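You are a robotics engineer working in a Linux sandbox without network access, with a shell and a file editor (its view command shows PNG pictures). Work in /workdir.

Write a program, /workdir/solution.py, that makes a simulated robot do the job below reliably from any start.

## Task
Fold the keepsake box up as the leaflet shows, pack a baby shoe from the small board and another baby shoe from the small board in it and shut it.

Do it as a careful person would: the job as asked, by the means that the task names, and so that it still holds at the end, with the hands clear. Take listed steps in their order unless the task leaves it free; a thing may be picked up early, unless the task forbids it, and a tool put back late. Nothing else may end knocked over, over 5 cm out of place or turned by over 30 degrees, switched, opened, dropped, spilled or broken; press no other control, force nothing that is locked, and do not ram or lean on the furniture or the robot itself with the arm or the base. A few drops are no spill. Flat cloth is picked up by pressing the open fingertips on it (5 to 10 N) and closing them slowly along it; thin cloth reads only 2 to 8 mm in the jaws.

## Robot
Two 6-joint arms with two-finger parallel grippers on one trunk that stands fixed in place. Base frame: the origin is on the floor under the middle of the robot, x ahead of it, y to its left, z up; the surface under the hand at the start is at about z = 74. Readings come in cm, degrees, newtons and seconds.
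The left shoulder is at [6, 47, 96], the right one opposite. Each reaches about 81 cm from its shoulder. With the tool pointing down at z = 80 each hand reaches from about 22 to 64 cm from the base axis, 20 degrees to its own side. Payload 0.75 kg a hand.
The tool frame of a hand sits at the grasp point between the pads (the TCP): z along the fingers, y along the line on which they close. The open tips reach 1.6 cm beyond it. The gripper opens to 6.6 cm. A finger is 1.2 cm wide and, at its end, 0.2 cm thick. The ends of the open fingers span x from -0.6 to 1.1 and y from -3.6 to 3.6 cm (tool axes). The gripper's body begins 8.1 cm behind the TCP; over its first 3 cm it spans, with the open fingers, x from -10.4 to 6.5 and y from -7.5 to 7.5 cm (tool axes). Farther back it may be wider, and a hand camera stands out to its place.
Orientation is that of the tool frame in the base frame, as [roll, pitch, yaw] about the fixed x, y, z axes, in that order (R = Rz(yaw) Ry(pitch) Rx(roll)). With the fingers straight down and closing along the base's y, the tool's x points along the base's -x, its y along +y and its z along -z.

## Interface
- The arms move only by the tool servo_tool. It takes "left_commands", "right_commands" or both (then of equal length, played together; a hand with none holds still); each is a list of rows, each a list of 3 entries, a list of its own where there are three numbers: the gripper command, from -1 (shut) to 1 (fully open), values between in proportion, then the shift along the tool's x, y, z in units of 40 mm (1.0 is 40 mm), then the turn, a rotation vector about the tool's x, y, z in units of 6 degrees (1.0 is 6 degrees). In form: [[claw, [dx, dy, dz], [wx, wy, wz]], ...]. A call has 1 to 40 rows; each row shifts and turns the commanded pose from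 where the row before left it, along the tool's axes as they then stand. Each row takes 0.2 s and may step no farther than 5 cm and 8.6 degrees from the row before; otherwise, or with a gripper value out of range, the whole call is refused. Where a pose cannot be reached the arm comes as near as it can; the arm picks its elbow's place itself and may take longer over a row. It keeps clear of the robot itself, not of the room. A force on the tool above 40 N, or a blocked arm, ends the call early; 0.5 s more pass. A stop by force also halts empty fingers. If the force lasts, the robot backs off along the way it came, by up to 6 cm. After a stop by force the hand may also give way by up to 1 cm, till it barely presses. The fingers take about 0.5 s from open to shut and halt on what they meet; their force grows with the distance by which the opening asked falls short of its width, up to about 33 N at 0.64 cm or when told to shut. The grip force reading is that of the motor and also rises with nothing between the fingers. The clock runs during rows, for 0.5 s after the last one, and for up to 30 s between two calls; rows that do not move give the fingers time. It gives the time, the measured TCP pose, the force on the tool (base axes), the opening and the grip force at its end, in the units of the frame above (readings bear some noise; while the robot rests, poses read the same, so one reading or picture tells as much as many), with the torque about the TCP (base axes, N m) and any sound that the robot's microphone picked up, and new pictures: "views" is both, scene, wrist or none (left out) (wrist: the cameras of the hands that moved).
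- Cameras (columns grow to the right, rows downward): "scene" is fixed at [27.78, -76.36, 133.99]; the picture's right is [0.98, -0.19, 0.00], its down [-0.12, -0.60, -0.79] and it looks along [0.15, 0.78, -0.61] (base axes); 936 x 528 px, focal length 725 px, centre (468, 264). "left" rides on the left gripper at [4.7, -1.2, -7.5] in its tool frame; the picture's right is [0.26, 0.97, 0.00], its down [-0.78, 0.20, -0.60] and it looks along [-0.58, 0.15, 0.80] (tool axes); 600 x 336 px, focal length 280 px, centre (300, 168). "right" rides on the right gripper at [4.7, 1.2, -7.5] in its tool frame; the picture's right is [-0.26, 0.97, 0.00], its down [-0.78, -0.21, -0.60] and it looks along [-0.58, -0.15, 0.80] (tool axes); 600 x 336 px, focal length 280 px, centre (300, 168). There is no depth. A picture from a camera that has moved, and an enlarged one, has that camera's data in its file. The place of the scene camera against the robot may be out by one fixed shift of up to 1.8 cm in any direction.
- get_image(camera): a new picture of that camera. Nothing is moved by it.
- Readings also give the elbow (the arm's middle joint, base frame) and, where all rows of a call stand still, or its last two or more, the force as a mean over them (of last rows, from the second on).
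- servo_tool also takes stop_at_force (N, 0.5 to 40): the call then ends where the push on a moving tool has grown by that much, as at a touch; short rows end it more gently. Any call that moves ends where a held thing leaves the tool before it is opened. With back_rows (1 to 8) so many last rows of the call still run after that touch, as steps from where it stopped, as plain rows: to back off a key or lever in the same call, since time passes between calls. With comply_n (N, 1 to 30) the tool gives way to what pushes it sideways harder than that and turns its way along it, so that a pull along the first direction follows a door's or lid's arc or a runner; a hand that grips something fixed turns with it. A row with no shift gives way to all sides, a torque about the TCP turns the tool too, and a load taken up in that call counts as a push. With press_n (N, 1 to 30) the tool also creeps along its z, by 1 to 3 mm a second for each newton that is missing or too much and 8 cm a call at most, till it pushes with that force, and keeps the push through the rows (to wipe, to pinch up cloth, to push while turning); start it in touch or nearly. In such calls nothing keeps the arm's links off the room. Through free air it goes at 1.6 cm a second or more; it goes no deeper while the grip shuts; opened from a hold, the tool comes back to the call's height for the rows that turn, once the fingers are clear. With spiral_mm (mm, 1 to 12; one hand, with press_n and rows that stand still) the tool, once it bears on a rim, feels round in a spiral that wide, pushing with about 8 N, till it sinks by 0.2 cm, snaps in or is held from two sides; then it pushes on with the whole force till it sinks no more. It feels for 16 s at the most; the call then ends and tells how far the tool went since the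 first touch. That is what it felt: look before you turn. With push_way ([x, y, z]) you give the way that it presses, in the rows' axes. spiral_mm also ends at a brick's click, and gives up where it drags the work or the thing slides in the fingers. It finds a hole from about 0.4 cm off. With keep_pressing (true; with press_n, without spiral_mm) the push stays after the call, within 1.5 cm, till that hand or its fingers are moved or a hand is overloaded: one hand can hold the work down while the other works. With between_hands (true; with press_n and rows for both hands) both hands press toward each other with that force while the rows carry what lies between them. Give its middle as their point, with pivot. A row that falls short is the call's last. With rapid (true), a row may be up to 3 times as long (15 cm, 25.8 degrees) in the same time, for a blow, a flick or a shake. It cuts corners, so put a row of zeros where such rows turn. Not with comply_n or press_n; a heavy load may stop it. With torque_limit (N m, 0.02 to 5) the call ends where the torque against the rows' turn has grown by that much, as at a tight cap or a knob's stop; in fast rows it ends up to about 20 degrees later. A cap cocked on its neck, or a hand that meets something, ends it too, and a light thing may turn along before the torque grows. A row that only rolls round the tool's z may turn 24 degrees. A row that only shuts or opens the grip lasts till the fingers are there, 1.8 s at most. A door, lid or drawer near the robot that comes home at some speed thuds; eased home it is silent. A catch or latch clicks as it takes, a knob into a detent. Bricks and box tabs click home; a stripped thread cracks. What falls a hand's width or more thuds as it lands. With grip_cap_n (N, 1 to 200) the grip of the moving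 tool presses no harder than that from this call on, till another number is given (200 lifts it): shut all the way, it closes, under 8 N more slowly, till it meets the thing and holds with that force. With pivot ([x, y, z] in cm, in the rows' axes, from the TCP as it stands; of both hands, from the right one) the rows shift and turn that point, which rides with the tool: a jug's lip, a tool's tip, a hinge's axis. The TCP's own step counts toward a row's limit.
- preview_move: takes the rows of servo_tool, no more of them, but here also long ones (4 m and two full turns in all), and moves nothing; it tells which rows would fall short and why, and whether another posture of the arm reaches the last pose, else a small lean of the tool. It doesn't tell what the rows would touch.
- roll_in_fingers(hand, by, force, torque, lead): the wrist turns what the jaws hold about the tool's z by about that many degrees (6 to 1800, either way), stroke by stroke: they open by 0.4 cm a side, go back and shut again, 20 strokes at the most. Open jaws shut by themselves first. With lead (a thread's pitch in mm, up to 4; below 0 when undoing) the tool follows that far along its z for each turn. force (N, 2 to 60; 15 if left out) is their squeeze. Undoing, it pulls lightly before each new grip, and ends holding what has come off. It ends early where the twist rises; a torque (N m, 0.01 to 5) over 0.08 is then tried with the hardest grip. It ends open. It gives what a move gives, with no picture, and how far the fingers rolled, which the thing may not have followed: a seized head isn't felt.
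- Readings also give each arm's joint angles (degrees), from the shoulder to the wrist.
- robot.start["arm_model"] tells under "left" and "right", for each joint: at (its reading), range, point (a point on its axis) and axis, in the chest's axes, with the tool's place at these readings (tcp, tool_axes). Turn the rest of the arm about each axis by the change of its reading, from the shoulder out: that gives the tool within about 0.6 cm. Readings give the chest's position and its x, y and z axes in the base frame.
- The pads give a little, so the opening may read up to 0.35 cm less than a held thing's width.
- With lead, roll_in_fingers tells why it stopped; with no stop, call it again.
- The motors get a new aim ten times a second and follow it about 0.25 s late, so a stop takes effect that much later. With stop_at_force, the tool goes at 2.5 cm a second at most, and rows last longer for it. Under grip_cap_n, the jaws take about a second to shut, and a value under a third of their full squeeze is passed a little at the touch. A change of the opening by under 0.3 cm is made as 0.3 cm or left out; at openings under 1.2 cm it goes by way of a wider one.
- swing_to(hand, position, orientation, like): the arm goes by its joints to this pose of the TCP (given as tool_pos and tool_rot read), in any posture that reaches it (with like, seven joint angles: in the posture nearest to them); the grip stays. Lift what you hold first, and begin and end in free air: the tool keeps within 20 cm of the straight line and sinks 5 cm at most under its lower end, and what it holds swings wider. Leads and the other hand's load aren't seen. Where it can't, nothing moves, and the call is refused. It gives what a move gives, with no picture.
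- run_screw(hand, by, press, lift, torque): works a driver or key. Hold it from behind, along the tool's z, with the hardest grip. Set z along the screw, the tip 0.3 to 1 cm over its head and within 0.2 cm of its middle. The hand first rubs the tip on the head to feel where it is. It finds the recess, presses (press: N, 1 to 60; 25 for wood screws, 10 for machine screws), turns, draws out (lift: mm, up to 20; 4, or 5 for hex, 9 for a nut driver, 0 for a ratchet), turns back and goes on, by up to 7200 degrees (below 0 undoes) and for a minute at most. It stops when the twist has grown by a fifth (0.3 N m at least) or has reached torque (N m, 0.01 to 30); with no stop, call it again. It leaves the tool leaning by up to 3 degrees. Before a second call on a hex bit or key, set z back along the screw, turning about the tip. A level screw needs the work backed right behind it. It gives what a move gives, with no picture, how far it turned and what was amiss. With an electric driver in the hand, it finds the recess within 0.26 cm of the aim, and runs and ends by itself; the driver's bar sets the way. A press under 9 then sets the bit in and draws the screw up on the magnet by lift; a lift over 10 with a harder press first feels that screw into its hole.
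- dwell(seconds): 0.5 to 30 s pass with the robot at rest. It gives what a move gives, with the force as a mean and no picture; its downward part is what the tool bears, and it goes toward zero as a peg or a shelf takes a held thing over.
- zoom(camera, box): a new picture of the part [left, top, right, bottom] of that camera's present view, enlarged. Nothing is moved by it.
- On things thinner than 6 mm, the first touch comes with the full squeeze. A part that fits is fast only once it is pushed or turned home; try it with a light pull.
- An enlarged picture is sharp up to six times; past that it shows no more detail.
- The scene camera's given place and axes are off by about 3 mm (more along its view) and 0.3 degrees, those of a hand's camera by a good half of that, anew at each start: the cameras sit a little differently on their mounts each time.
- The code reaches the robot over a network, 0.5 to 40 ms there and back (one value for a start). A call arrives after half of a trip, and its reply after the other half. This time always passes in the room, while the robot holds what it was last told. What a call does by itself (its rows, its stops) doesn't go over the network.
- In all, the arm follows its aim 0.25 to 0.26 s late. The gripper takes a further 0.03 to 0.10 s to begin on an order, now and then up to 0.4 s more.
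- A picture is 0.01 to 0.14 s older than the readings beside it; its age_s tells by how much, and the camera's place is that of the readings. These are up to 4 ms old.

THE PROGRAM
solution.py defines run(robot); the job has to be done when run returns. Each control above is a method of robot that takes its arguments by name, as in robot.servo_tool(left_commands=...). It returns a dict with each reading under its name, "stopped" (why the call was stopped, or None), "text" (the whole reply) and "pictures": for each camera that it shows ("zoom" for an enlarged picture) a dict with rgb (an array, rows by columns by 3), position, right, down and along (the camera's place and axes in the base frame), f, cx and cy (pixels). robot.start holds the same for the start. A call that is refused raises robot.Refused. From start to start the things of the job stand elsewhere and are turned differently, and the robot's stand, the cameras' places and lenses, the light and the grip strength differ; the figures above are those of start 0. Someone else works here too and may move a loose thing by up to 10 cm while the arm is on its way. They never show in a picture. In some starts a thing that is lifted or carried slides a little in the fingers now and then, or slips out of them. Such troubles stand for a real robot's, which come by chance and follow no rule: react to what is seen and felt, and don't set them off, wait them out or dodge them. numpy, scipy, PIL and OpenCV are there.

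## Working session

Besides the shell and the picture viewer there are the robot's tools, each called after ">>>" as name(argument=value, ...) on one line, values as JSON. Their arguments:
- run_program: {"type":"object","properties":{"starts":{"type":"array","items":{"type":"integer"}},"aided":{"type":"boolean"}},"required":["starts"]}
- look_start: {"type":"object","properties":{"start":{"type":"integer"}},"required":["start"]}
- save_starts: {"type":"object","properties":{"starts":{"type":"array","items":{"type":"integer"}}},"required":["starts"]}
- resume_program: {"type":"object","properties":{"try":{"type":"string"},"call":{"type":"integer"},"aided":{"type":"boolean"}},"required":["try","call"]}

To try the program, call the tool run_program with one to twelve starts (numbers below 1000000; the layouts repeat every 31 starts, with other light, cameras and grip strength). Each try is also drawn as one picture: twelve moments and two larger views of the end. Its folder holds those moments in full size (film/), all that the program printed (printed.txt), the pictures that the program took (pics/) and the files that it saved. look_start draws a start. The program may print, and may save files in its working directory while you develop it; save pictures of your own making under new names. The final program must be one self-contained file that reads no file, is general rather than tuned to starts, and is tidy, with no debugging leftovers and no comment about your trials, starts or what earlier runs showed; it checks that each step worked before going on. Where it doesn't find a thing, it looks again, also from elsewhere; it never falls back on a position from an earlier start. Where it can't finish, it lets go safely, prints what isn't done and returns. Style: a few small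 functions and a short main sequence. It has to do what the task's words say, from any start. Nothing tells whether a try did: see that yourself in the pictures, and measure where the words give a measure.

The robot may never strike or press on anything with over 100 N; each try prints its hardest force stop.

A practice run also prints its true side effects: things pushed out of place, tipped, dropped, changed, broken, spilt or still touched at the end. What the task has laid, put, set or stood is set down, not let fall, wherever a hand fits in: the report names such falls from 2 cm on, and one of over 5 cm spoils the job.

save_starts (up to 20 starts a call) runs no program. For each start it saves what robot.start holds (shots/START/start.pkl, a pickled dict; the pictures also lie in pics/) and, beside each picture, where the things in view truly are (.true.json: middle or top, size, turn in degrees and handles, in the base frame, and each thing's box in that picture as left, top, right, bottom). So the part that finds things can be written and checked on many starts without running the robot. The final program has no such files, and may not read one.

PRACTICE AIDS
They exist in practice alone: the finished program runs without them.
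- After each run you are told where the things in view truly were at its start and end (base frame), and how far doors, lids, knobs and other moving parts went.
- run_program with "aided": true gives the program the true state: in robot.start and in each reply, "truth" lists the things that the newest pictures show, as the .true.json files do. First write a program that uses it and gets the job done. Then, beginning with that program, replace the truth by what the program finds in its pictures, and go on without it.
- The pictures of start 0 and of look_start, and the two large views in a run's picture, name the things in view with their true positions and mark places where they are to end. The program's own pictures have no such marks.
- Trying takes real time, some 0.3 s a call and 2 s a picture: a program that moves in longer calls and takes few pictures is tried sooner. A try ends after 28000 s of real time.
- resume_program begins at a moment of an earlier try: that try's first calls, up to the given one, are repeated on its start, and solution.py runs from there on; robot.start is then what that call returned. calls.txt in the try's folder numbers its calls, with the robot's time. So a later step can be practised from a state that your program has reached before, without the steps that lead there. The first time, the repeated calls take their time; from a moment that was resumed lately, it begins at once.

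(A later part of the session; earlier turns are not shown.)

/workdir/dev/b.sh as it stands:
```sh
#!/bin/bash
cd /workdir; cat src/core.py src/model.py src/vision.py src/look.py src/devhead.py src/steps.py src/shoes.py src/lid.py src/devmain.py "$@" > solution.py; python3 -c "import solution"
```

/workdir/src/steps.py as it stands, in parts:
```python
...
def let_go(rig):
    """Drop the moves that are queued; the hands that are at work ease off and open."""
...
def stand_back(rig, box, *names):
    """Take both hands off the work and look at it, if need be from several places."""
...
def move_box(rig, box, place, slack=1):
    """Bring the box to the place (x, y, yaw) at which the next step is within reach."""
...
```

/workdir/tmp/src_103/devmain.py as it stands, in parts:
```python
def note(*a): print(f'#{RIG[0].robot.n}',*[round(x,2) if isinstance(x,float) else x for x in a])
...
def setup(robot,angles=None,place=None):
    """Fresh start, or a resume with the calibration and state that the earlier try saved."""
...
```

View /workdir/tmp/a.png

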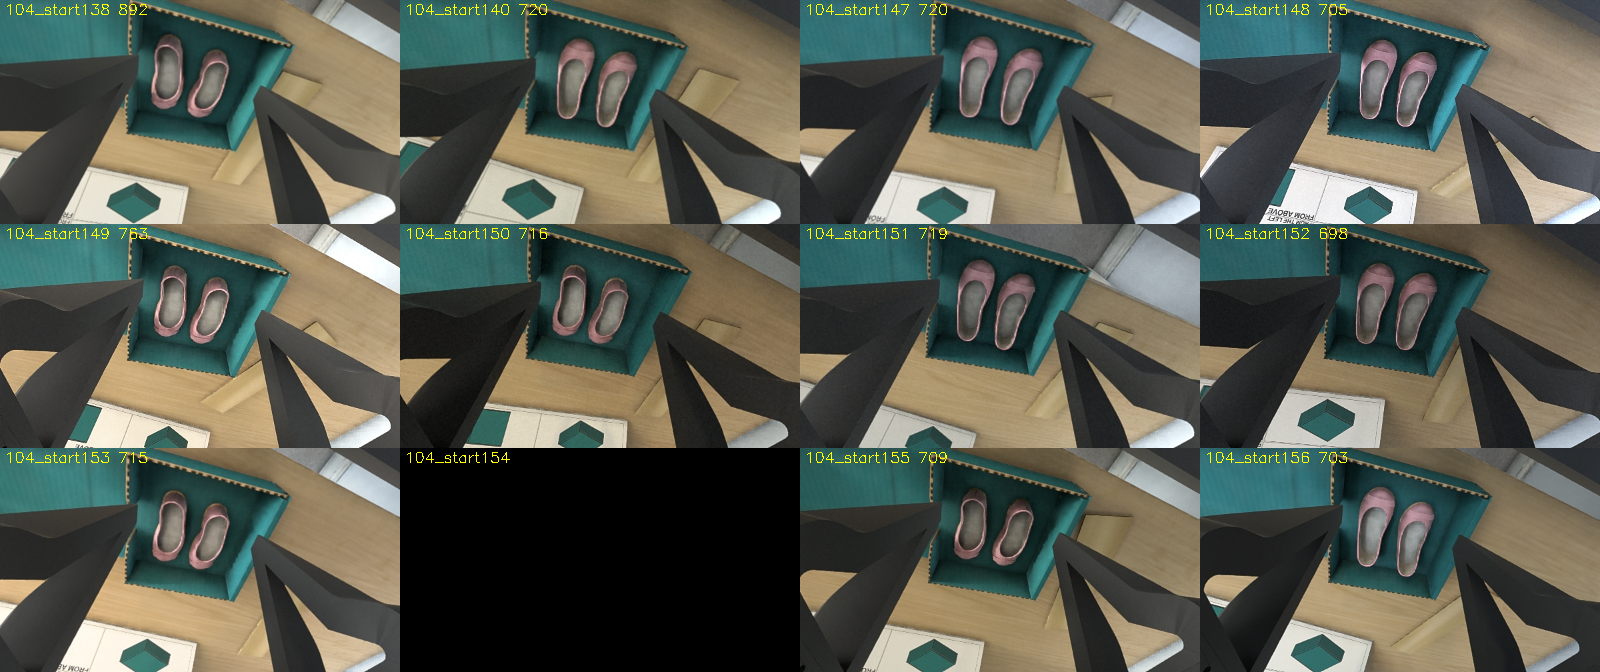

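View /workdir/runs/104_start154/film.png

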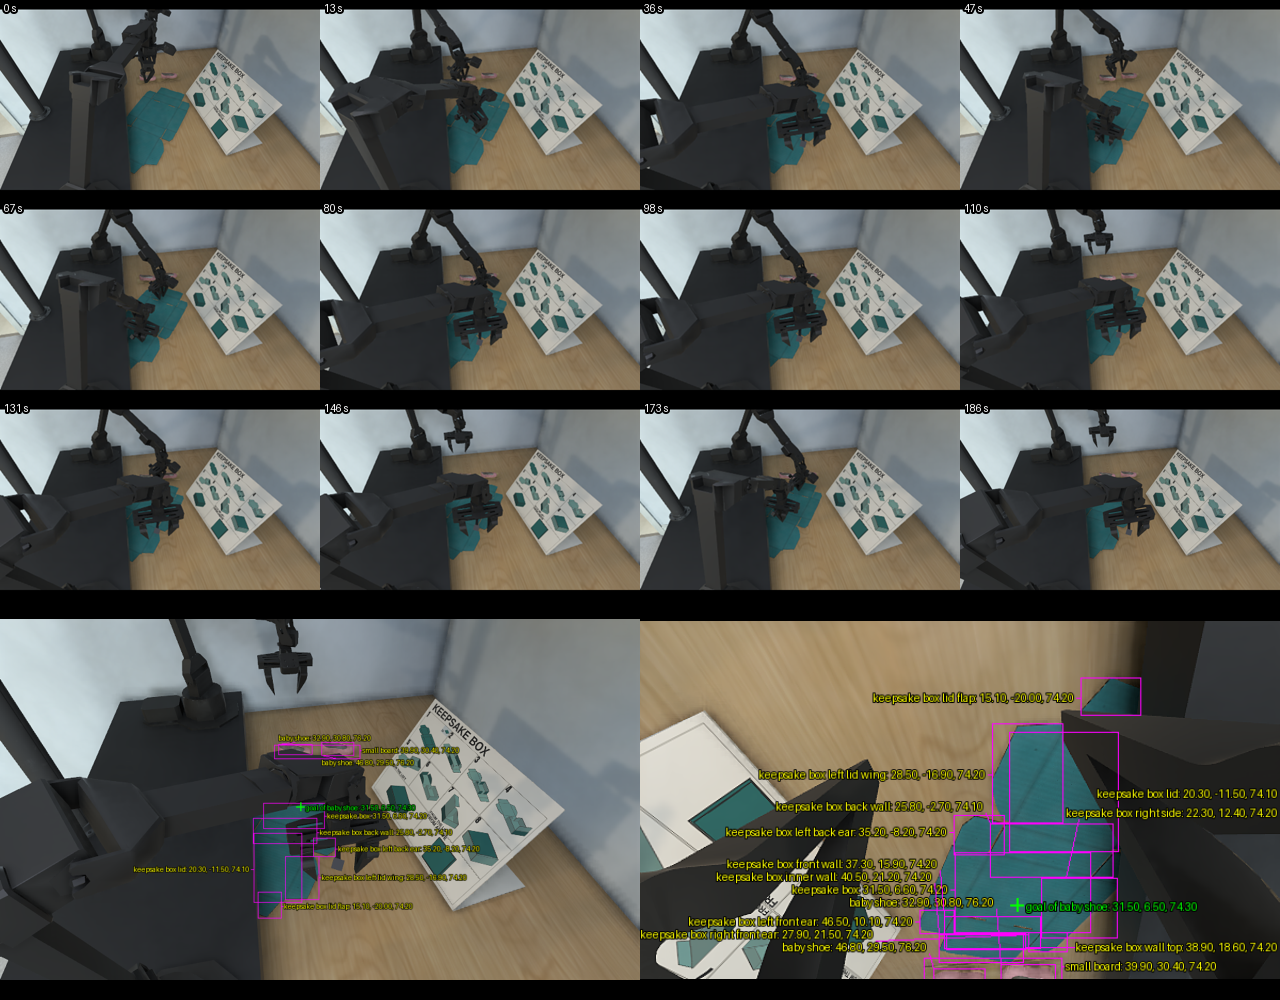

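View /workdir/tmp/b.png

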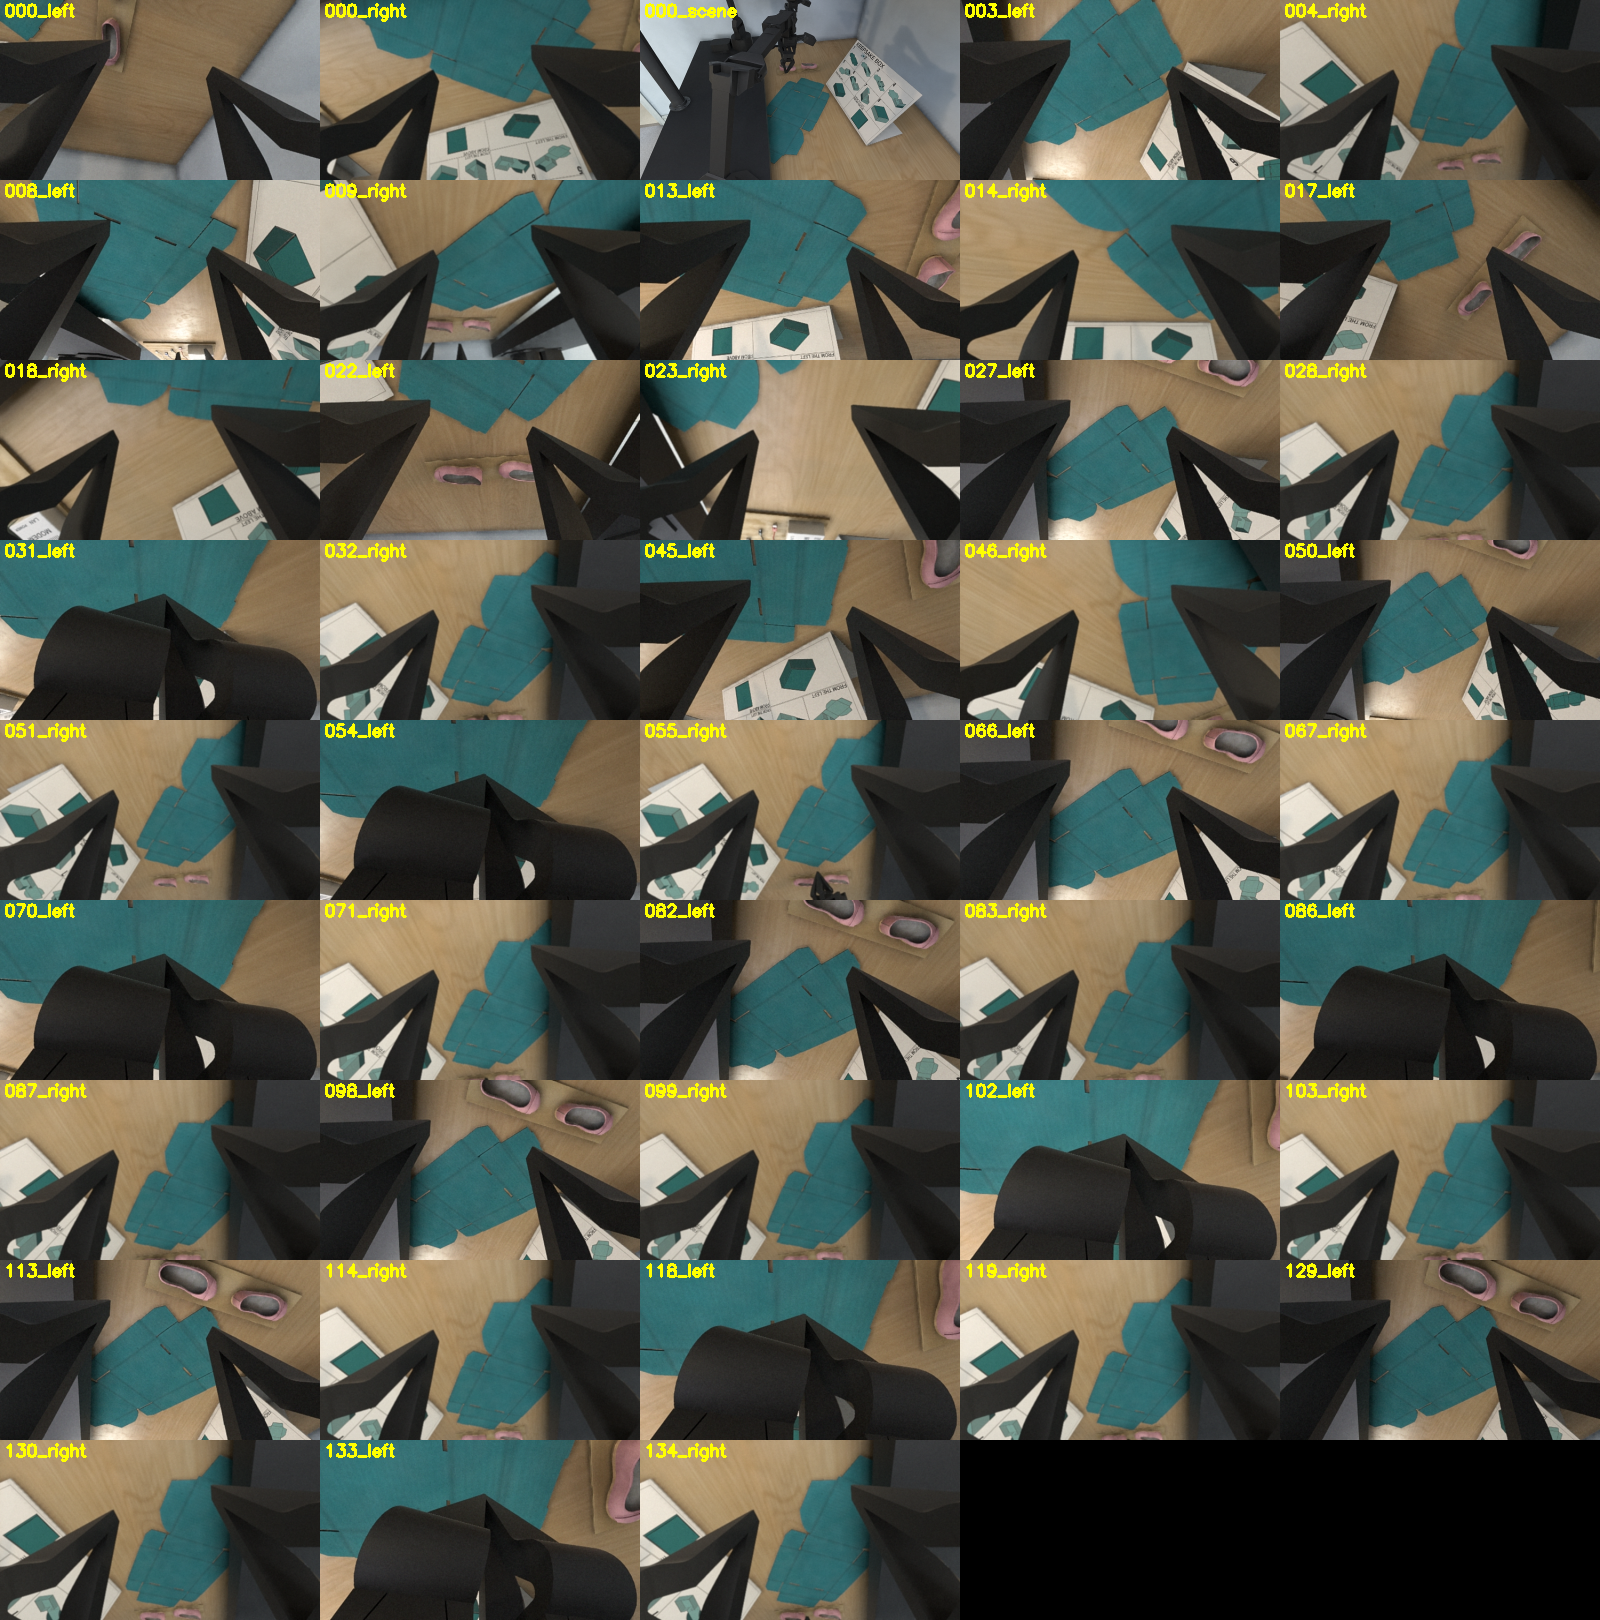

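```bash
cd /workdir; cat src/devmain.py | cut -c1-240; cat > src/m5.py <<'E'


def run(robot):
    rig, box = setup(robot)
    stand_back(rig, box)
    for _ in range(2):
        try:
            move_box(rig, box, [35, -9, 0]); note('ARRIVED'); return
        except Failure as trouble:
            note('TROUBLE', trouble, rig.last['text'][:900])
            let_go(rig); stand_back(rig, box)
E
bash dev/b.sh src/m5.py
```

```text
def note(*a): print(f'#{RIG[0].robot.n}',*[round(x,2) if isinstance(x,float) else x for x in a])
_View=View
class View(_View):
    def __init__(s,picture,arm=None):
        _View.__init__(s,picture,arm)
        s.raw=dict(picture,rgb=cv2.imencode('.jpg',picture['rgb'],[1,97])[1])
def keep(name,views,**k):
    pickle.dump(dict(k,views=[(v.raw,getattr(v,'arm',None) and v.arm.side,getattr(v,'joints',None)) for v in views],cal={a.side:(a.offsets,a.mount) for a in RIG[0].arms},gains={a.side:a.gains for a in RIG[0].arms},start={k:v for k,v in RIG[
_hv=hand_views
def hand_views(rig): return [] if FAKE==1 else _hv(rig)
_look=look
def look(rig,box,*names):
    if FAKE==1: return
    pred=(box.place.copy(),dict(box.angles)); err=None
    try: _look(rig,box,*names)
    except Failure as e: err=e
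    views,edges=EDGES; t=rig.robot.known
    keep(f'look{rig.robot.n:04d}',views,pred=pred,truth=dict(t),names=names,got=(box.place.copy(),dict(box.angles)))
    note('look',sys._getframe(1+(sys._getframe(1).f_code.co_name=='confirm')).f_code.co_name,[sum(len(e[1]) for e in E) for E in edges],box.place,'moved',box.place-pred[0],'err',box.place-t.get('place',box.place),*[f"{n}:{pred[1][n]:.0f}>{b
    if FAKE: box.place=pred[0]; box.angles.update(pred[1])
    if err: raise err
_find=find_box
def find_box(rig):
    box=spot_box(View(rig.start['pictures']['scene'])) if FAKE else _find(rig)
    RIG.append(box); return box
def setup(robot,angles=None,place=None):
    """Fresh start, or a resume with the calibration and state that the earlier try saved."""
    global FAKE
    robot=Counted(robot); resumed='scene' not in robot.start.get('pictures',{}) or robot.start['t']>0
    if resumed:
        D=pickle.load(open(open('/workdir/tmp/resume.txt').read().strip(),'rb'))
        robot.start=dict(D['start'],**robot.start); robot.n=int(open('/workdir/tmp/resume.txt').read().strip()[-8:-4])
    rig=Rig(robot); RIG[:]=[rig]
    if resumed:
        for a in rig.arms: a.offsets,a.mount=D['cal'][a.side]; a.gains=D['gains'][a.side]
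        box=Box(D['got'][0]); box.angles.update(D['got'][1]); RIG.append(box); robot.known.update(D['truth'])
    else:
        box=find_box(rig)
        if FAKE and angles: box.angles.update(angles); box.place=np.array(place,float)
    return rig,box
_shoes_in=shoes_in
def shoes_in(view,box,filled):
    shoes=_shoes_in(view,box,filled)
    if RIG:
        rig=RIG[0]; keep(f'shoe{rig.robot.n:04d}', [view], got=(box.place, dict(box.angles)), truth=dict(rig.robot.known), shoes=rig.robot.shoes)
        note('shoes', *[f"{m[:2]} {np.degrees(np.arctan(a[1] / a[0])):.0f} |" for m, a in shoes], 'true', rig.robot.shoes)
    return shoes
```

>>> run_program(starts=[154,138,137], aided=true)

```text
start 154: the program ran to its end; ended at 79 s after 57 calls; force stops 0; side effects: none; picture: runs/105_start154/film.png
truly, at the start (base frame, cm): keepsake box middle [34.2, -1.2, 74.1], turned 143.0 degrees; baby shoe middle [32.8, 28.3, 76.2], turned -93.0 degrees; keepsake box inside top [34.1, -1.4, 74.3], turned 143.0 degrees; baby shoe middle [46.8, 28.1, 76.2], turned -88.0 degrees; keepsake box back wall middle [27.6, -10.0, 74.1], turned to -0.0 degrees (shut 90.0, open 0.0); small board middle [39.8, 28.3, 74.2], turned -91.0 degrees; keepsake box right side middle [25.4, 5.3, 74.1], turned to -0.0 degrees (shut 90.0, open 0.0); keepsake box right back ear middle [19.0, -3.3, 74.1], turned to 0.0 degrees (shut 90.0, open 0.0); keepsake box left side middle [42.9, -7.8, 74.1], turned to -0.0 degrees (shut 90.0, open 0.0); keepsake box left back ear middle [36.4, -16.4, 74.1], turned to 0.0 degrees (shut 90.0, open 0.0); keepsake box front wall middle [40.7, 7.5, 74.1], turned to -0.0 degrees (shut 90.0, open 0.0); keepsake box lid middle [21.4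, -18.3, 74.1], turned to -0.0 degrees (shut 90.0, open 0.0); keepsake box right front ear middle [31.9, 13.9, 74.1], turned to -0.0 degrees (shut 90.0, open 0.0); keepsake box right lid wing middle [13.3, -12.7, 74.1], turned to 0.0 degrees (shut 90.0, open 0.0); keepsake box wall top middle [42.6, 10.0, 74.1], turned to -0.0 degrees (shut 90.0, open 0.0); keepsake box left front ear middle [49.3, 0.8, 74.1], turned to -0.0 degrees (shut 90.0, open 0.0)
truly, at the end (base frame, cm): keepsake box middle [34.8, -9.1, 74.2], turned 180.0 degrees; baby shoe middle [32.8, 28.3, 76.2], turned -93.0 degrees; keepsake box inside top [34.8, -9.2, 74.3], turned 180.0 degrees; baby shoe middle [46.8, 28.1, 76.2], turned -88.0 degrees; keepsake box lid flap middle [34.8, -40.3, 74.2], turned to 0.4 degrees (shut 90.0, open 0.0); keepsake box inner wall middle [34.8, 8.0, 74.2], turned to -0.0 degrees (shut 90.0, open 0.0); keepsake box lid middle [34.8, -30.4, 74.1], turned to 0.0 degrees (shut 90.0, open 0.0); keepsake box right lid wing middle [25.0, -30.7, 74.2], turned to 0.3 degrees (shut 90.0, open 0.0); keepsake box wall top middle [34.8, 4.9, 74.2], turned to 1.0 degrees (shut 90.0, open 0.0); keepsake box front wall middle [34.8, 1.9, 74.1], turned to 0.0 degrees (shut 90.0, open 0.0); keepsake box right front ear middle [23.9, 1.7, 74.2], turned to 0.1 degrees (shut 90.0, open 0.0); small board middle [39.8, 28.3, 74.2], turned -91.0 degrees; keepsake box left lid wing middle [44.6, -30.7, 74.2], turned to 0.4 degrees (shut 90.0, open 0.0); keepsake box back wall middle [34.8, -20.0, 74.2], turned to -0.0 degrees (shut 90.0, open 0.0); keepsake box left front ear middle [45.7, 1.7, 74.2], turned to 0.1 degrees (shut 90.0, open 0.0); keepsake box right back ear middle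 [23.9, -19.8, 74.2], turned to 0.0 degrees (shut 90.0, open 0.0)
truly, parts that move: keepsake box back wall turns from 90 (shut) to 0 (open) degrees: -0 at the start, -0.2 to -0 on the way, -0 at the end; keepsake box right side turns from 90 (shut) to 0 (open) degrees: -0 at the start, -0 to 0.1 on the way, 0.1 at the end; keepsake box right back ear turns from 90 (shut) to 0 (open) degrees: 0 at the start, 0 to 0 on the way, 0 at the end; keepsake box left side turns from 90 (shut) to 0 (open) degrees: -0 at the start, -0 to 0.1 on the way, 0.1 at the end; keepsake box left back ear turns from 90 (shut) to 0 (open) degrees: 0 at the start, 0 to 0 on the way, 0 at the end; keepsake box front wall turns from 90 (shut) to 0 (open) degrees: -0 at the start, -0.1 to -0 on the way, 0 at the end; keepsake box lid turns from 90 (shut) to 0 (open) degrees: -0 at the start, -0 to 0.2 on the way, 0 at the end; keepsake box right front ear turns from 90 (shut) to 0 (open) degrees: -0 at the start, -0 to 0.1 on the way, 0.1 at the end

start 138: the program ran to its end; ended at 278 s after 194 calls; force stops 0; side effects: none; picture: runs/105_start138/film.png
truly, at the start (base frame, cm): keepsake box middle [38.4, -8.5, 74.1], turned 166.0 degrees; baby shoe middle [47.4, 23.2, 76.2], turned -83.0 degrees; keepsake box inside top [38.3, -8.7, 74.3], turned 166.0 degrees; baby shoe middle [33.5, 22.1, 76.2], turned -88.0 degrees; keepsake box right side middle [27.8, -5.8, 74.1], turned to -0.0 degrees (shut 90.0, open 0.0); keepsake box back wall middle [35.6, -19.1, 74.1], turned to -0.0 degrees (shut 90.0, open 0.0); keepsake box right back ear middle [25.1, -16.2, 74.1], turned to 0.0 degrees (shut 90.0, open 0.0); keepsake box front wall middle [41.1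, 2.1, 74.1], turned to -0.0 degrees (shut 90.0, open 0.0); keepsake box left side middle [48.9, -11.2, 74.1], turned to -0.0 degrees (shut 90.0, open 0.0); keepsake box right front ear middle [30.5, 4.6, 74.1], turned to -0.0 degrees (shut 90.0, open 0.0); keepsake box left back ear middle [46.2, -21.6, 74.1], turned to 0.0 degrees (shut 90.0, open 0.0); keepsake box wall top middle [41.9, 5.1, 74.1], turned to -0.0 degrees (shut 90.0, open 0.0); keepsake box lid middle [33.1, -29.2, 74.1], turned to 0.0 degrees (shut 90.0, open 0.0); keepsake box right lid wing middle [23.5, -27.0, 74.1], turned to 0.0 degrees (shut 90.0, open 0.0); keepsake box left front ear middle [51.6, -0.8, 74.1], turned to -0.0 degrees (shut 90.0, open 0.0); keepsake box inner wall middle [42.6, 8.0, 74.1], turned to 0.0 degrees (shut 90.0, open 0.0)
truly, at the end (base frame, cm): keepsake box middle [36.3, -9.2, 74.2], turned 176.0 degrees; baby shoe middle [47.4, 23.2, 76.2], turned -83.0 degrees; keepsake box inside top [36.3, -9.4, 74.3], turned 176.0 degrees; baby shoe middle [33.5, 22.1, 76.2], turned -88.0 degrees; keepsake box lid flap middle [34.0, -40.4, 74.2], turned to 0.2 degrees (shut 90.0, open 0.0); keepsake box inner wall middle [37.6, 7.8, 74.2], turned to -0.0 degrees (shut 90.0, open 0.0); keepsake box lid middle [34.7, -30.5, 74.1], turned to 0.0 degrees (shut 90.0, open 0.0); keepsake box right lid wing middle [24.9, -30.1, 74.2], turned to 0.2 degrees (shut 90.0, open 0.0); keepsake box wall top middle [37.4, 4.8, 74.2], turned to 0.7 degrees (shut 90.0, open 0.0); small board middle [40.4, 22.7, 74.2], turned -86.0 degrees; keepsake box right front ear middle [26.3, 2.3, 74.2], turned to 0.0 degrees (shut 90.0, open 0.0); keepsake box front wall middle [37.1, 1.7, 74.2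], turned to -0.0 degrees (shut 90.0, open 0.0); keepsake box left lid wing middle [44.5, -31.5, 74.2], turned to 0.4 degrees (shut 90.0, open 0.0); keepsake box back wall middle [35.5, -20.1, 74.2], turned to -0.0 degrees (shut 90.0, open 0.0); keepsake box right back ear middle [24.6, -19.1, 74.2], turned to -0.0 degrees (shut 90.0, open 0.0); keepsake box left front ear middle [48.0, 0.7, 74.2], turned to 0.2 degrees (shut 90.0, open 0.0)
truly, parts that move: keepsake box right side turns from 90 (shut) to 0 (open) degrees: -0 at the start, -0 to 0.1 on the way, 0.1 at the end; keepsake box back wall turns from 90 (shut) to 0 (open) degrees: -0 at the start, -0.1 to -0 on the way, -0 at the end; keepsake box right back ear turns from 90 (shut) to 0 (open) degrees: 0 at the start, 0 to 0 on the way, -0 at the end; keepsake box front wall turns from 90 (shut) to 0 (open) degrees: -0 at the start, -0.1 to 0.1 on the way, -0 at the end; keepsake box left side turns from 90 (shut) to 0 (open) degrees: -0 at the start, -0 to -0 on the way, 0 at the end; keepsake box right front ear turns from 90 (shut) to 0 (open) degrees: -0 at the start, -0 to 0.1 on the way, 0 at the end; keepsake box left back ear turns from 90 (shut) to 0 (open) degrees: 0 at the start, 0 to 0 on the way, 0 at the end; keepsake box wall top turns from 90 (shut) to 0 (open) degrees: -0 at the start, -0 to 0.7 on the way, 0.7 at the end

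start 137: the program ran to its end; ended at 264 s after 182 calls; force stops 0; side effects: none; picture: runs/105_start137/film.png
truly, at the start (base frame, cm): keepsake box middle [42.4, -11.6, 74.1], turned 144.0 degrees; baby shoe middle [32.0, 22.4, 76.2], turned -82.0 degrees; keepsake box inside top [42.3, -11.7, 74.3], turned 144.0 degrees; baby shoe middle [45.8, 24.8, 76.2], turned -77.0 degrees; keepsake box right side middle [33.5, -5.2, 74.1], turned to -0.0 degrees (shut 90.0, open 0.0); keepsake box back wall middle [36.0, -20.4, 74.1], turned to -0.0 degrees (shut 90.0, open 0.0); keepsake box right front ear middle [39.9, 3.5, 74.1], turned to -0.0 degrees (shut 90.0, open 0.0); keepsake box lid middle [29.8, -28.8, 74.1], turned to 0.0 degrees (shut 90.0, open 0.0); keepsake box front wall middle [48.8, -2.7, 74.1], turned to -0.0 degrees (shut 90.0, open 0.0); keepsake box left side middle [51.2, -18.0, 74.1], turned to -0.0 degrees (shut 90.0, open 0.0); keepsake box left back ear middle [44.9, -26.7, 74.1], turned to 0.0 degrees (shut 90.0, open 0.0); small board middle [38.9, 23.7, 74.2], turned -80.0 degrees; keepsake box wall top middle [50.6, -0.2, 74.1], turned to -0.0 degrees (shut 90.0, open 0.0); keepsake box inner wall middle [52.4, 2.2, 74.1], turned to -0.0 degrees (shut 90.0, open 0.0); keepsake box left lid wing middle [37.6, -34.9, 74.1], turned to 0.0 degrees (shut 90.0, open 0.0); keepsake box left front ear middle [57.5, -9.3, 74.1], turned to -0.0 degrees (shut 90.0, open 0.0)
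truly, at the end (base frame, cm): keepsake box middle [35.9, -9.7, 74.2], turned 176.0 degrees; baby shoe middle [32.0, 22.4, 76.2], turned -82.0 degrees; keepsake box inside top [35.9, -9.9, 74.3], turned 176.0 degrees; baby shoe middle [45.8, 24.8, 76.2], turned -77.0 degrees; keepsake box lid flap middle [33.8, -40.9, 74.2], turned to 0.3 degrees (shut 90.0, open 0.0); keepsake box inner wall middle [37.0, 7.3, 74.2], turned to -0.0 degrees (shut 90.0, open 0.0); keepsake box lid middle [34.5, -31.0, 74.1], turned to 0.0 degrees (shut 90.0, open 0.0); keepsake box right lid wing middle [24.6, -30.7, 74.2], turned to 0.3 degrees (shut 90.0, open 0.0); keepsake box wall top middle [36.8, 4.3, 74.2], turned to 0.8 degrees (shut 90.0, open 0.0); small board middle [38.9, 23.7, 74.2], turned -80.0 degrees; keepsake box right front ear middle [25.7, 1.7, 74.2], turned to 0.2 degrees (shut 90.0, open 0.0); keepsake box front wall middle [36.6, 1.2, 74.1], turned to -0.0 degrees (shut 90.0, open 0.0); keepsake box left lid wing middle [44.3, -32.0, 74.2], turned to 0.4 degrees (shut 90.0, open 0.0); keepsake box back wall middle [35.2, -20.6, 74.2], turned to -0.0 degrees (shut 90.0, open 0.0); keepsake box right back ear middle [24.3, -19.7, 74.2], turned to 0.0 degrees (shut 90.0, open 0.0); keepsake box left front ear middle [47.5, 0.3, 74.2], turned to 0.1 degrees (shut 90.0, open 0.0)
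truly, parts that move: keepsake box right side turns from 90 (shut) to 0 (open) degrees: -0 at the start, -0.1 to 0.1 on the way, 0 at the end; keepsake box back wall turns from 90 (shut) to 0 (open) degrees: -0 at the start, -0.1 to -0 on the way, -0 at the end; keepsake box right front ear turns from 90 (shut) to 0 (open) degrees: -0 at the start, -0 to 0.2 on the way, 0.2 at the end; keepsake box lid turns from 90 (shut) to 0 (open) degrees: 0 at the start, 0 to 0.1 on the way, 0 at the end; keepsake box front wall turns from 90 (shut) to 0 (open) degrees: -0 at the start, -0.1 to -0 on the way, -0 at the end; keepsake box left side turns from 90 (shut) to 0 (open) degrees: -0 at the start, -0 to 0.1 on the way, 0.1 at the end; keepsake box left back ear turns from 90 (shut) to 0 (open) degrees: 0 at the start, 0 to 0 on the way, 0 at the end; keepsake box wall top turns from 90 (shut) to 0 (open) degrees: -0 at the start, -0 to 0.9 on the way, 0.8 at the end
```

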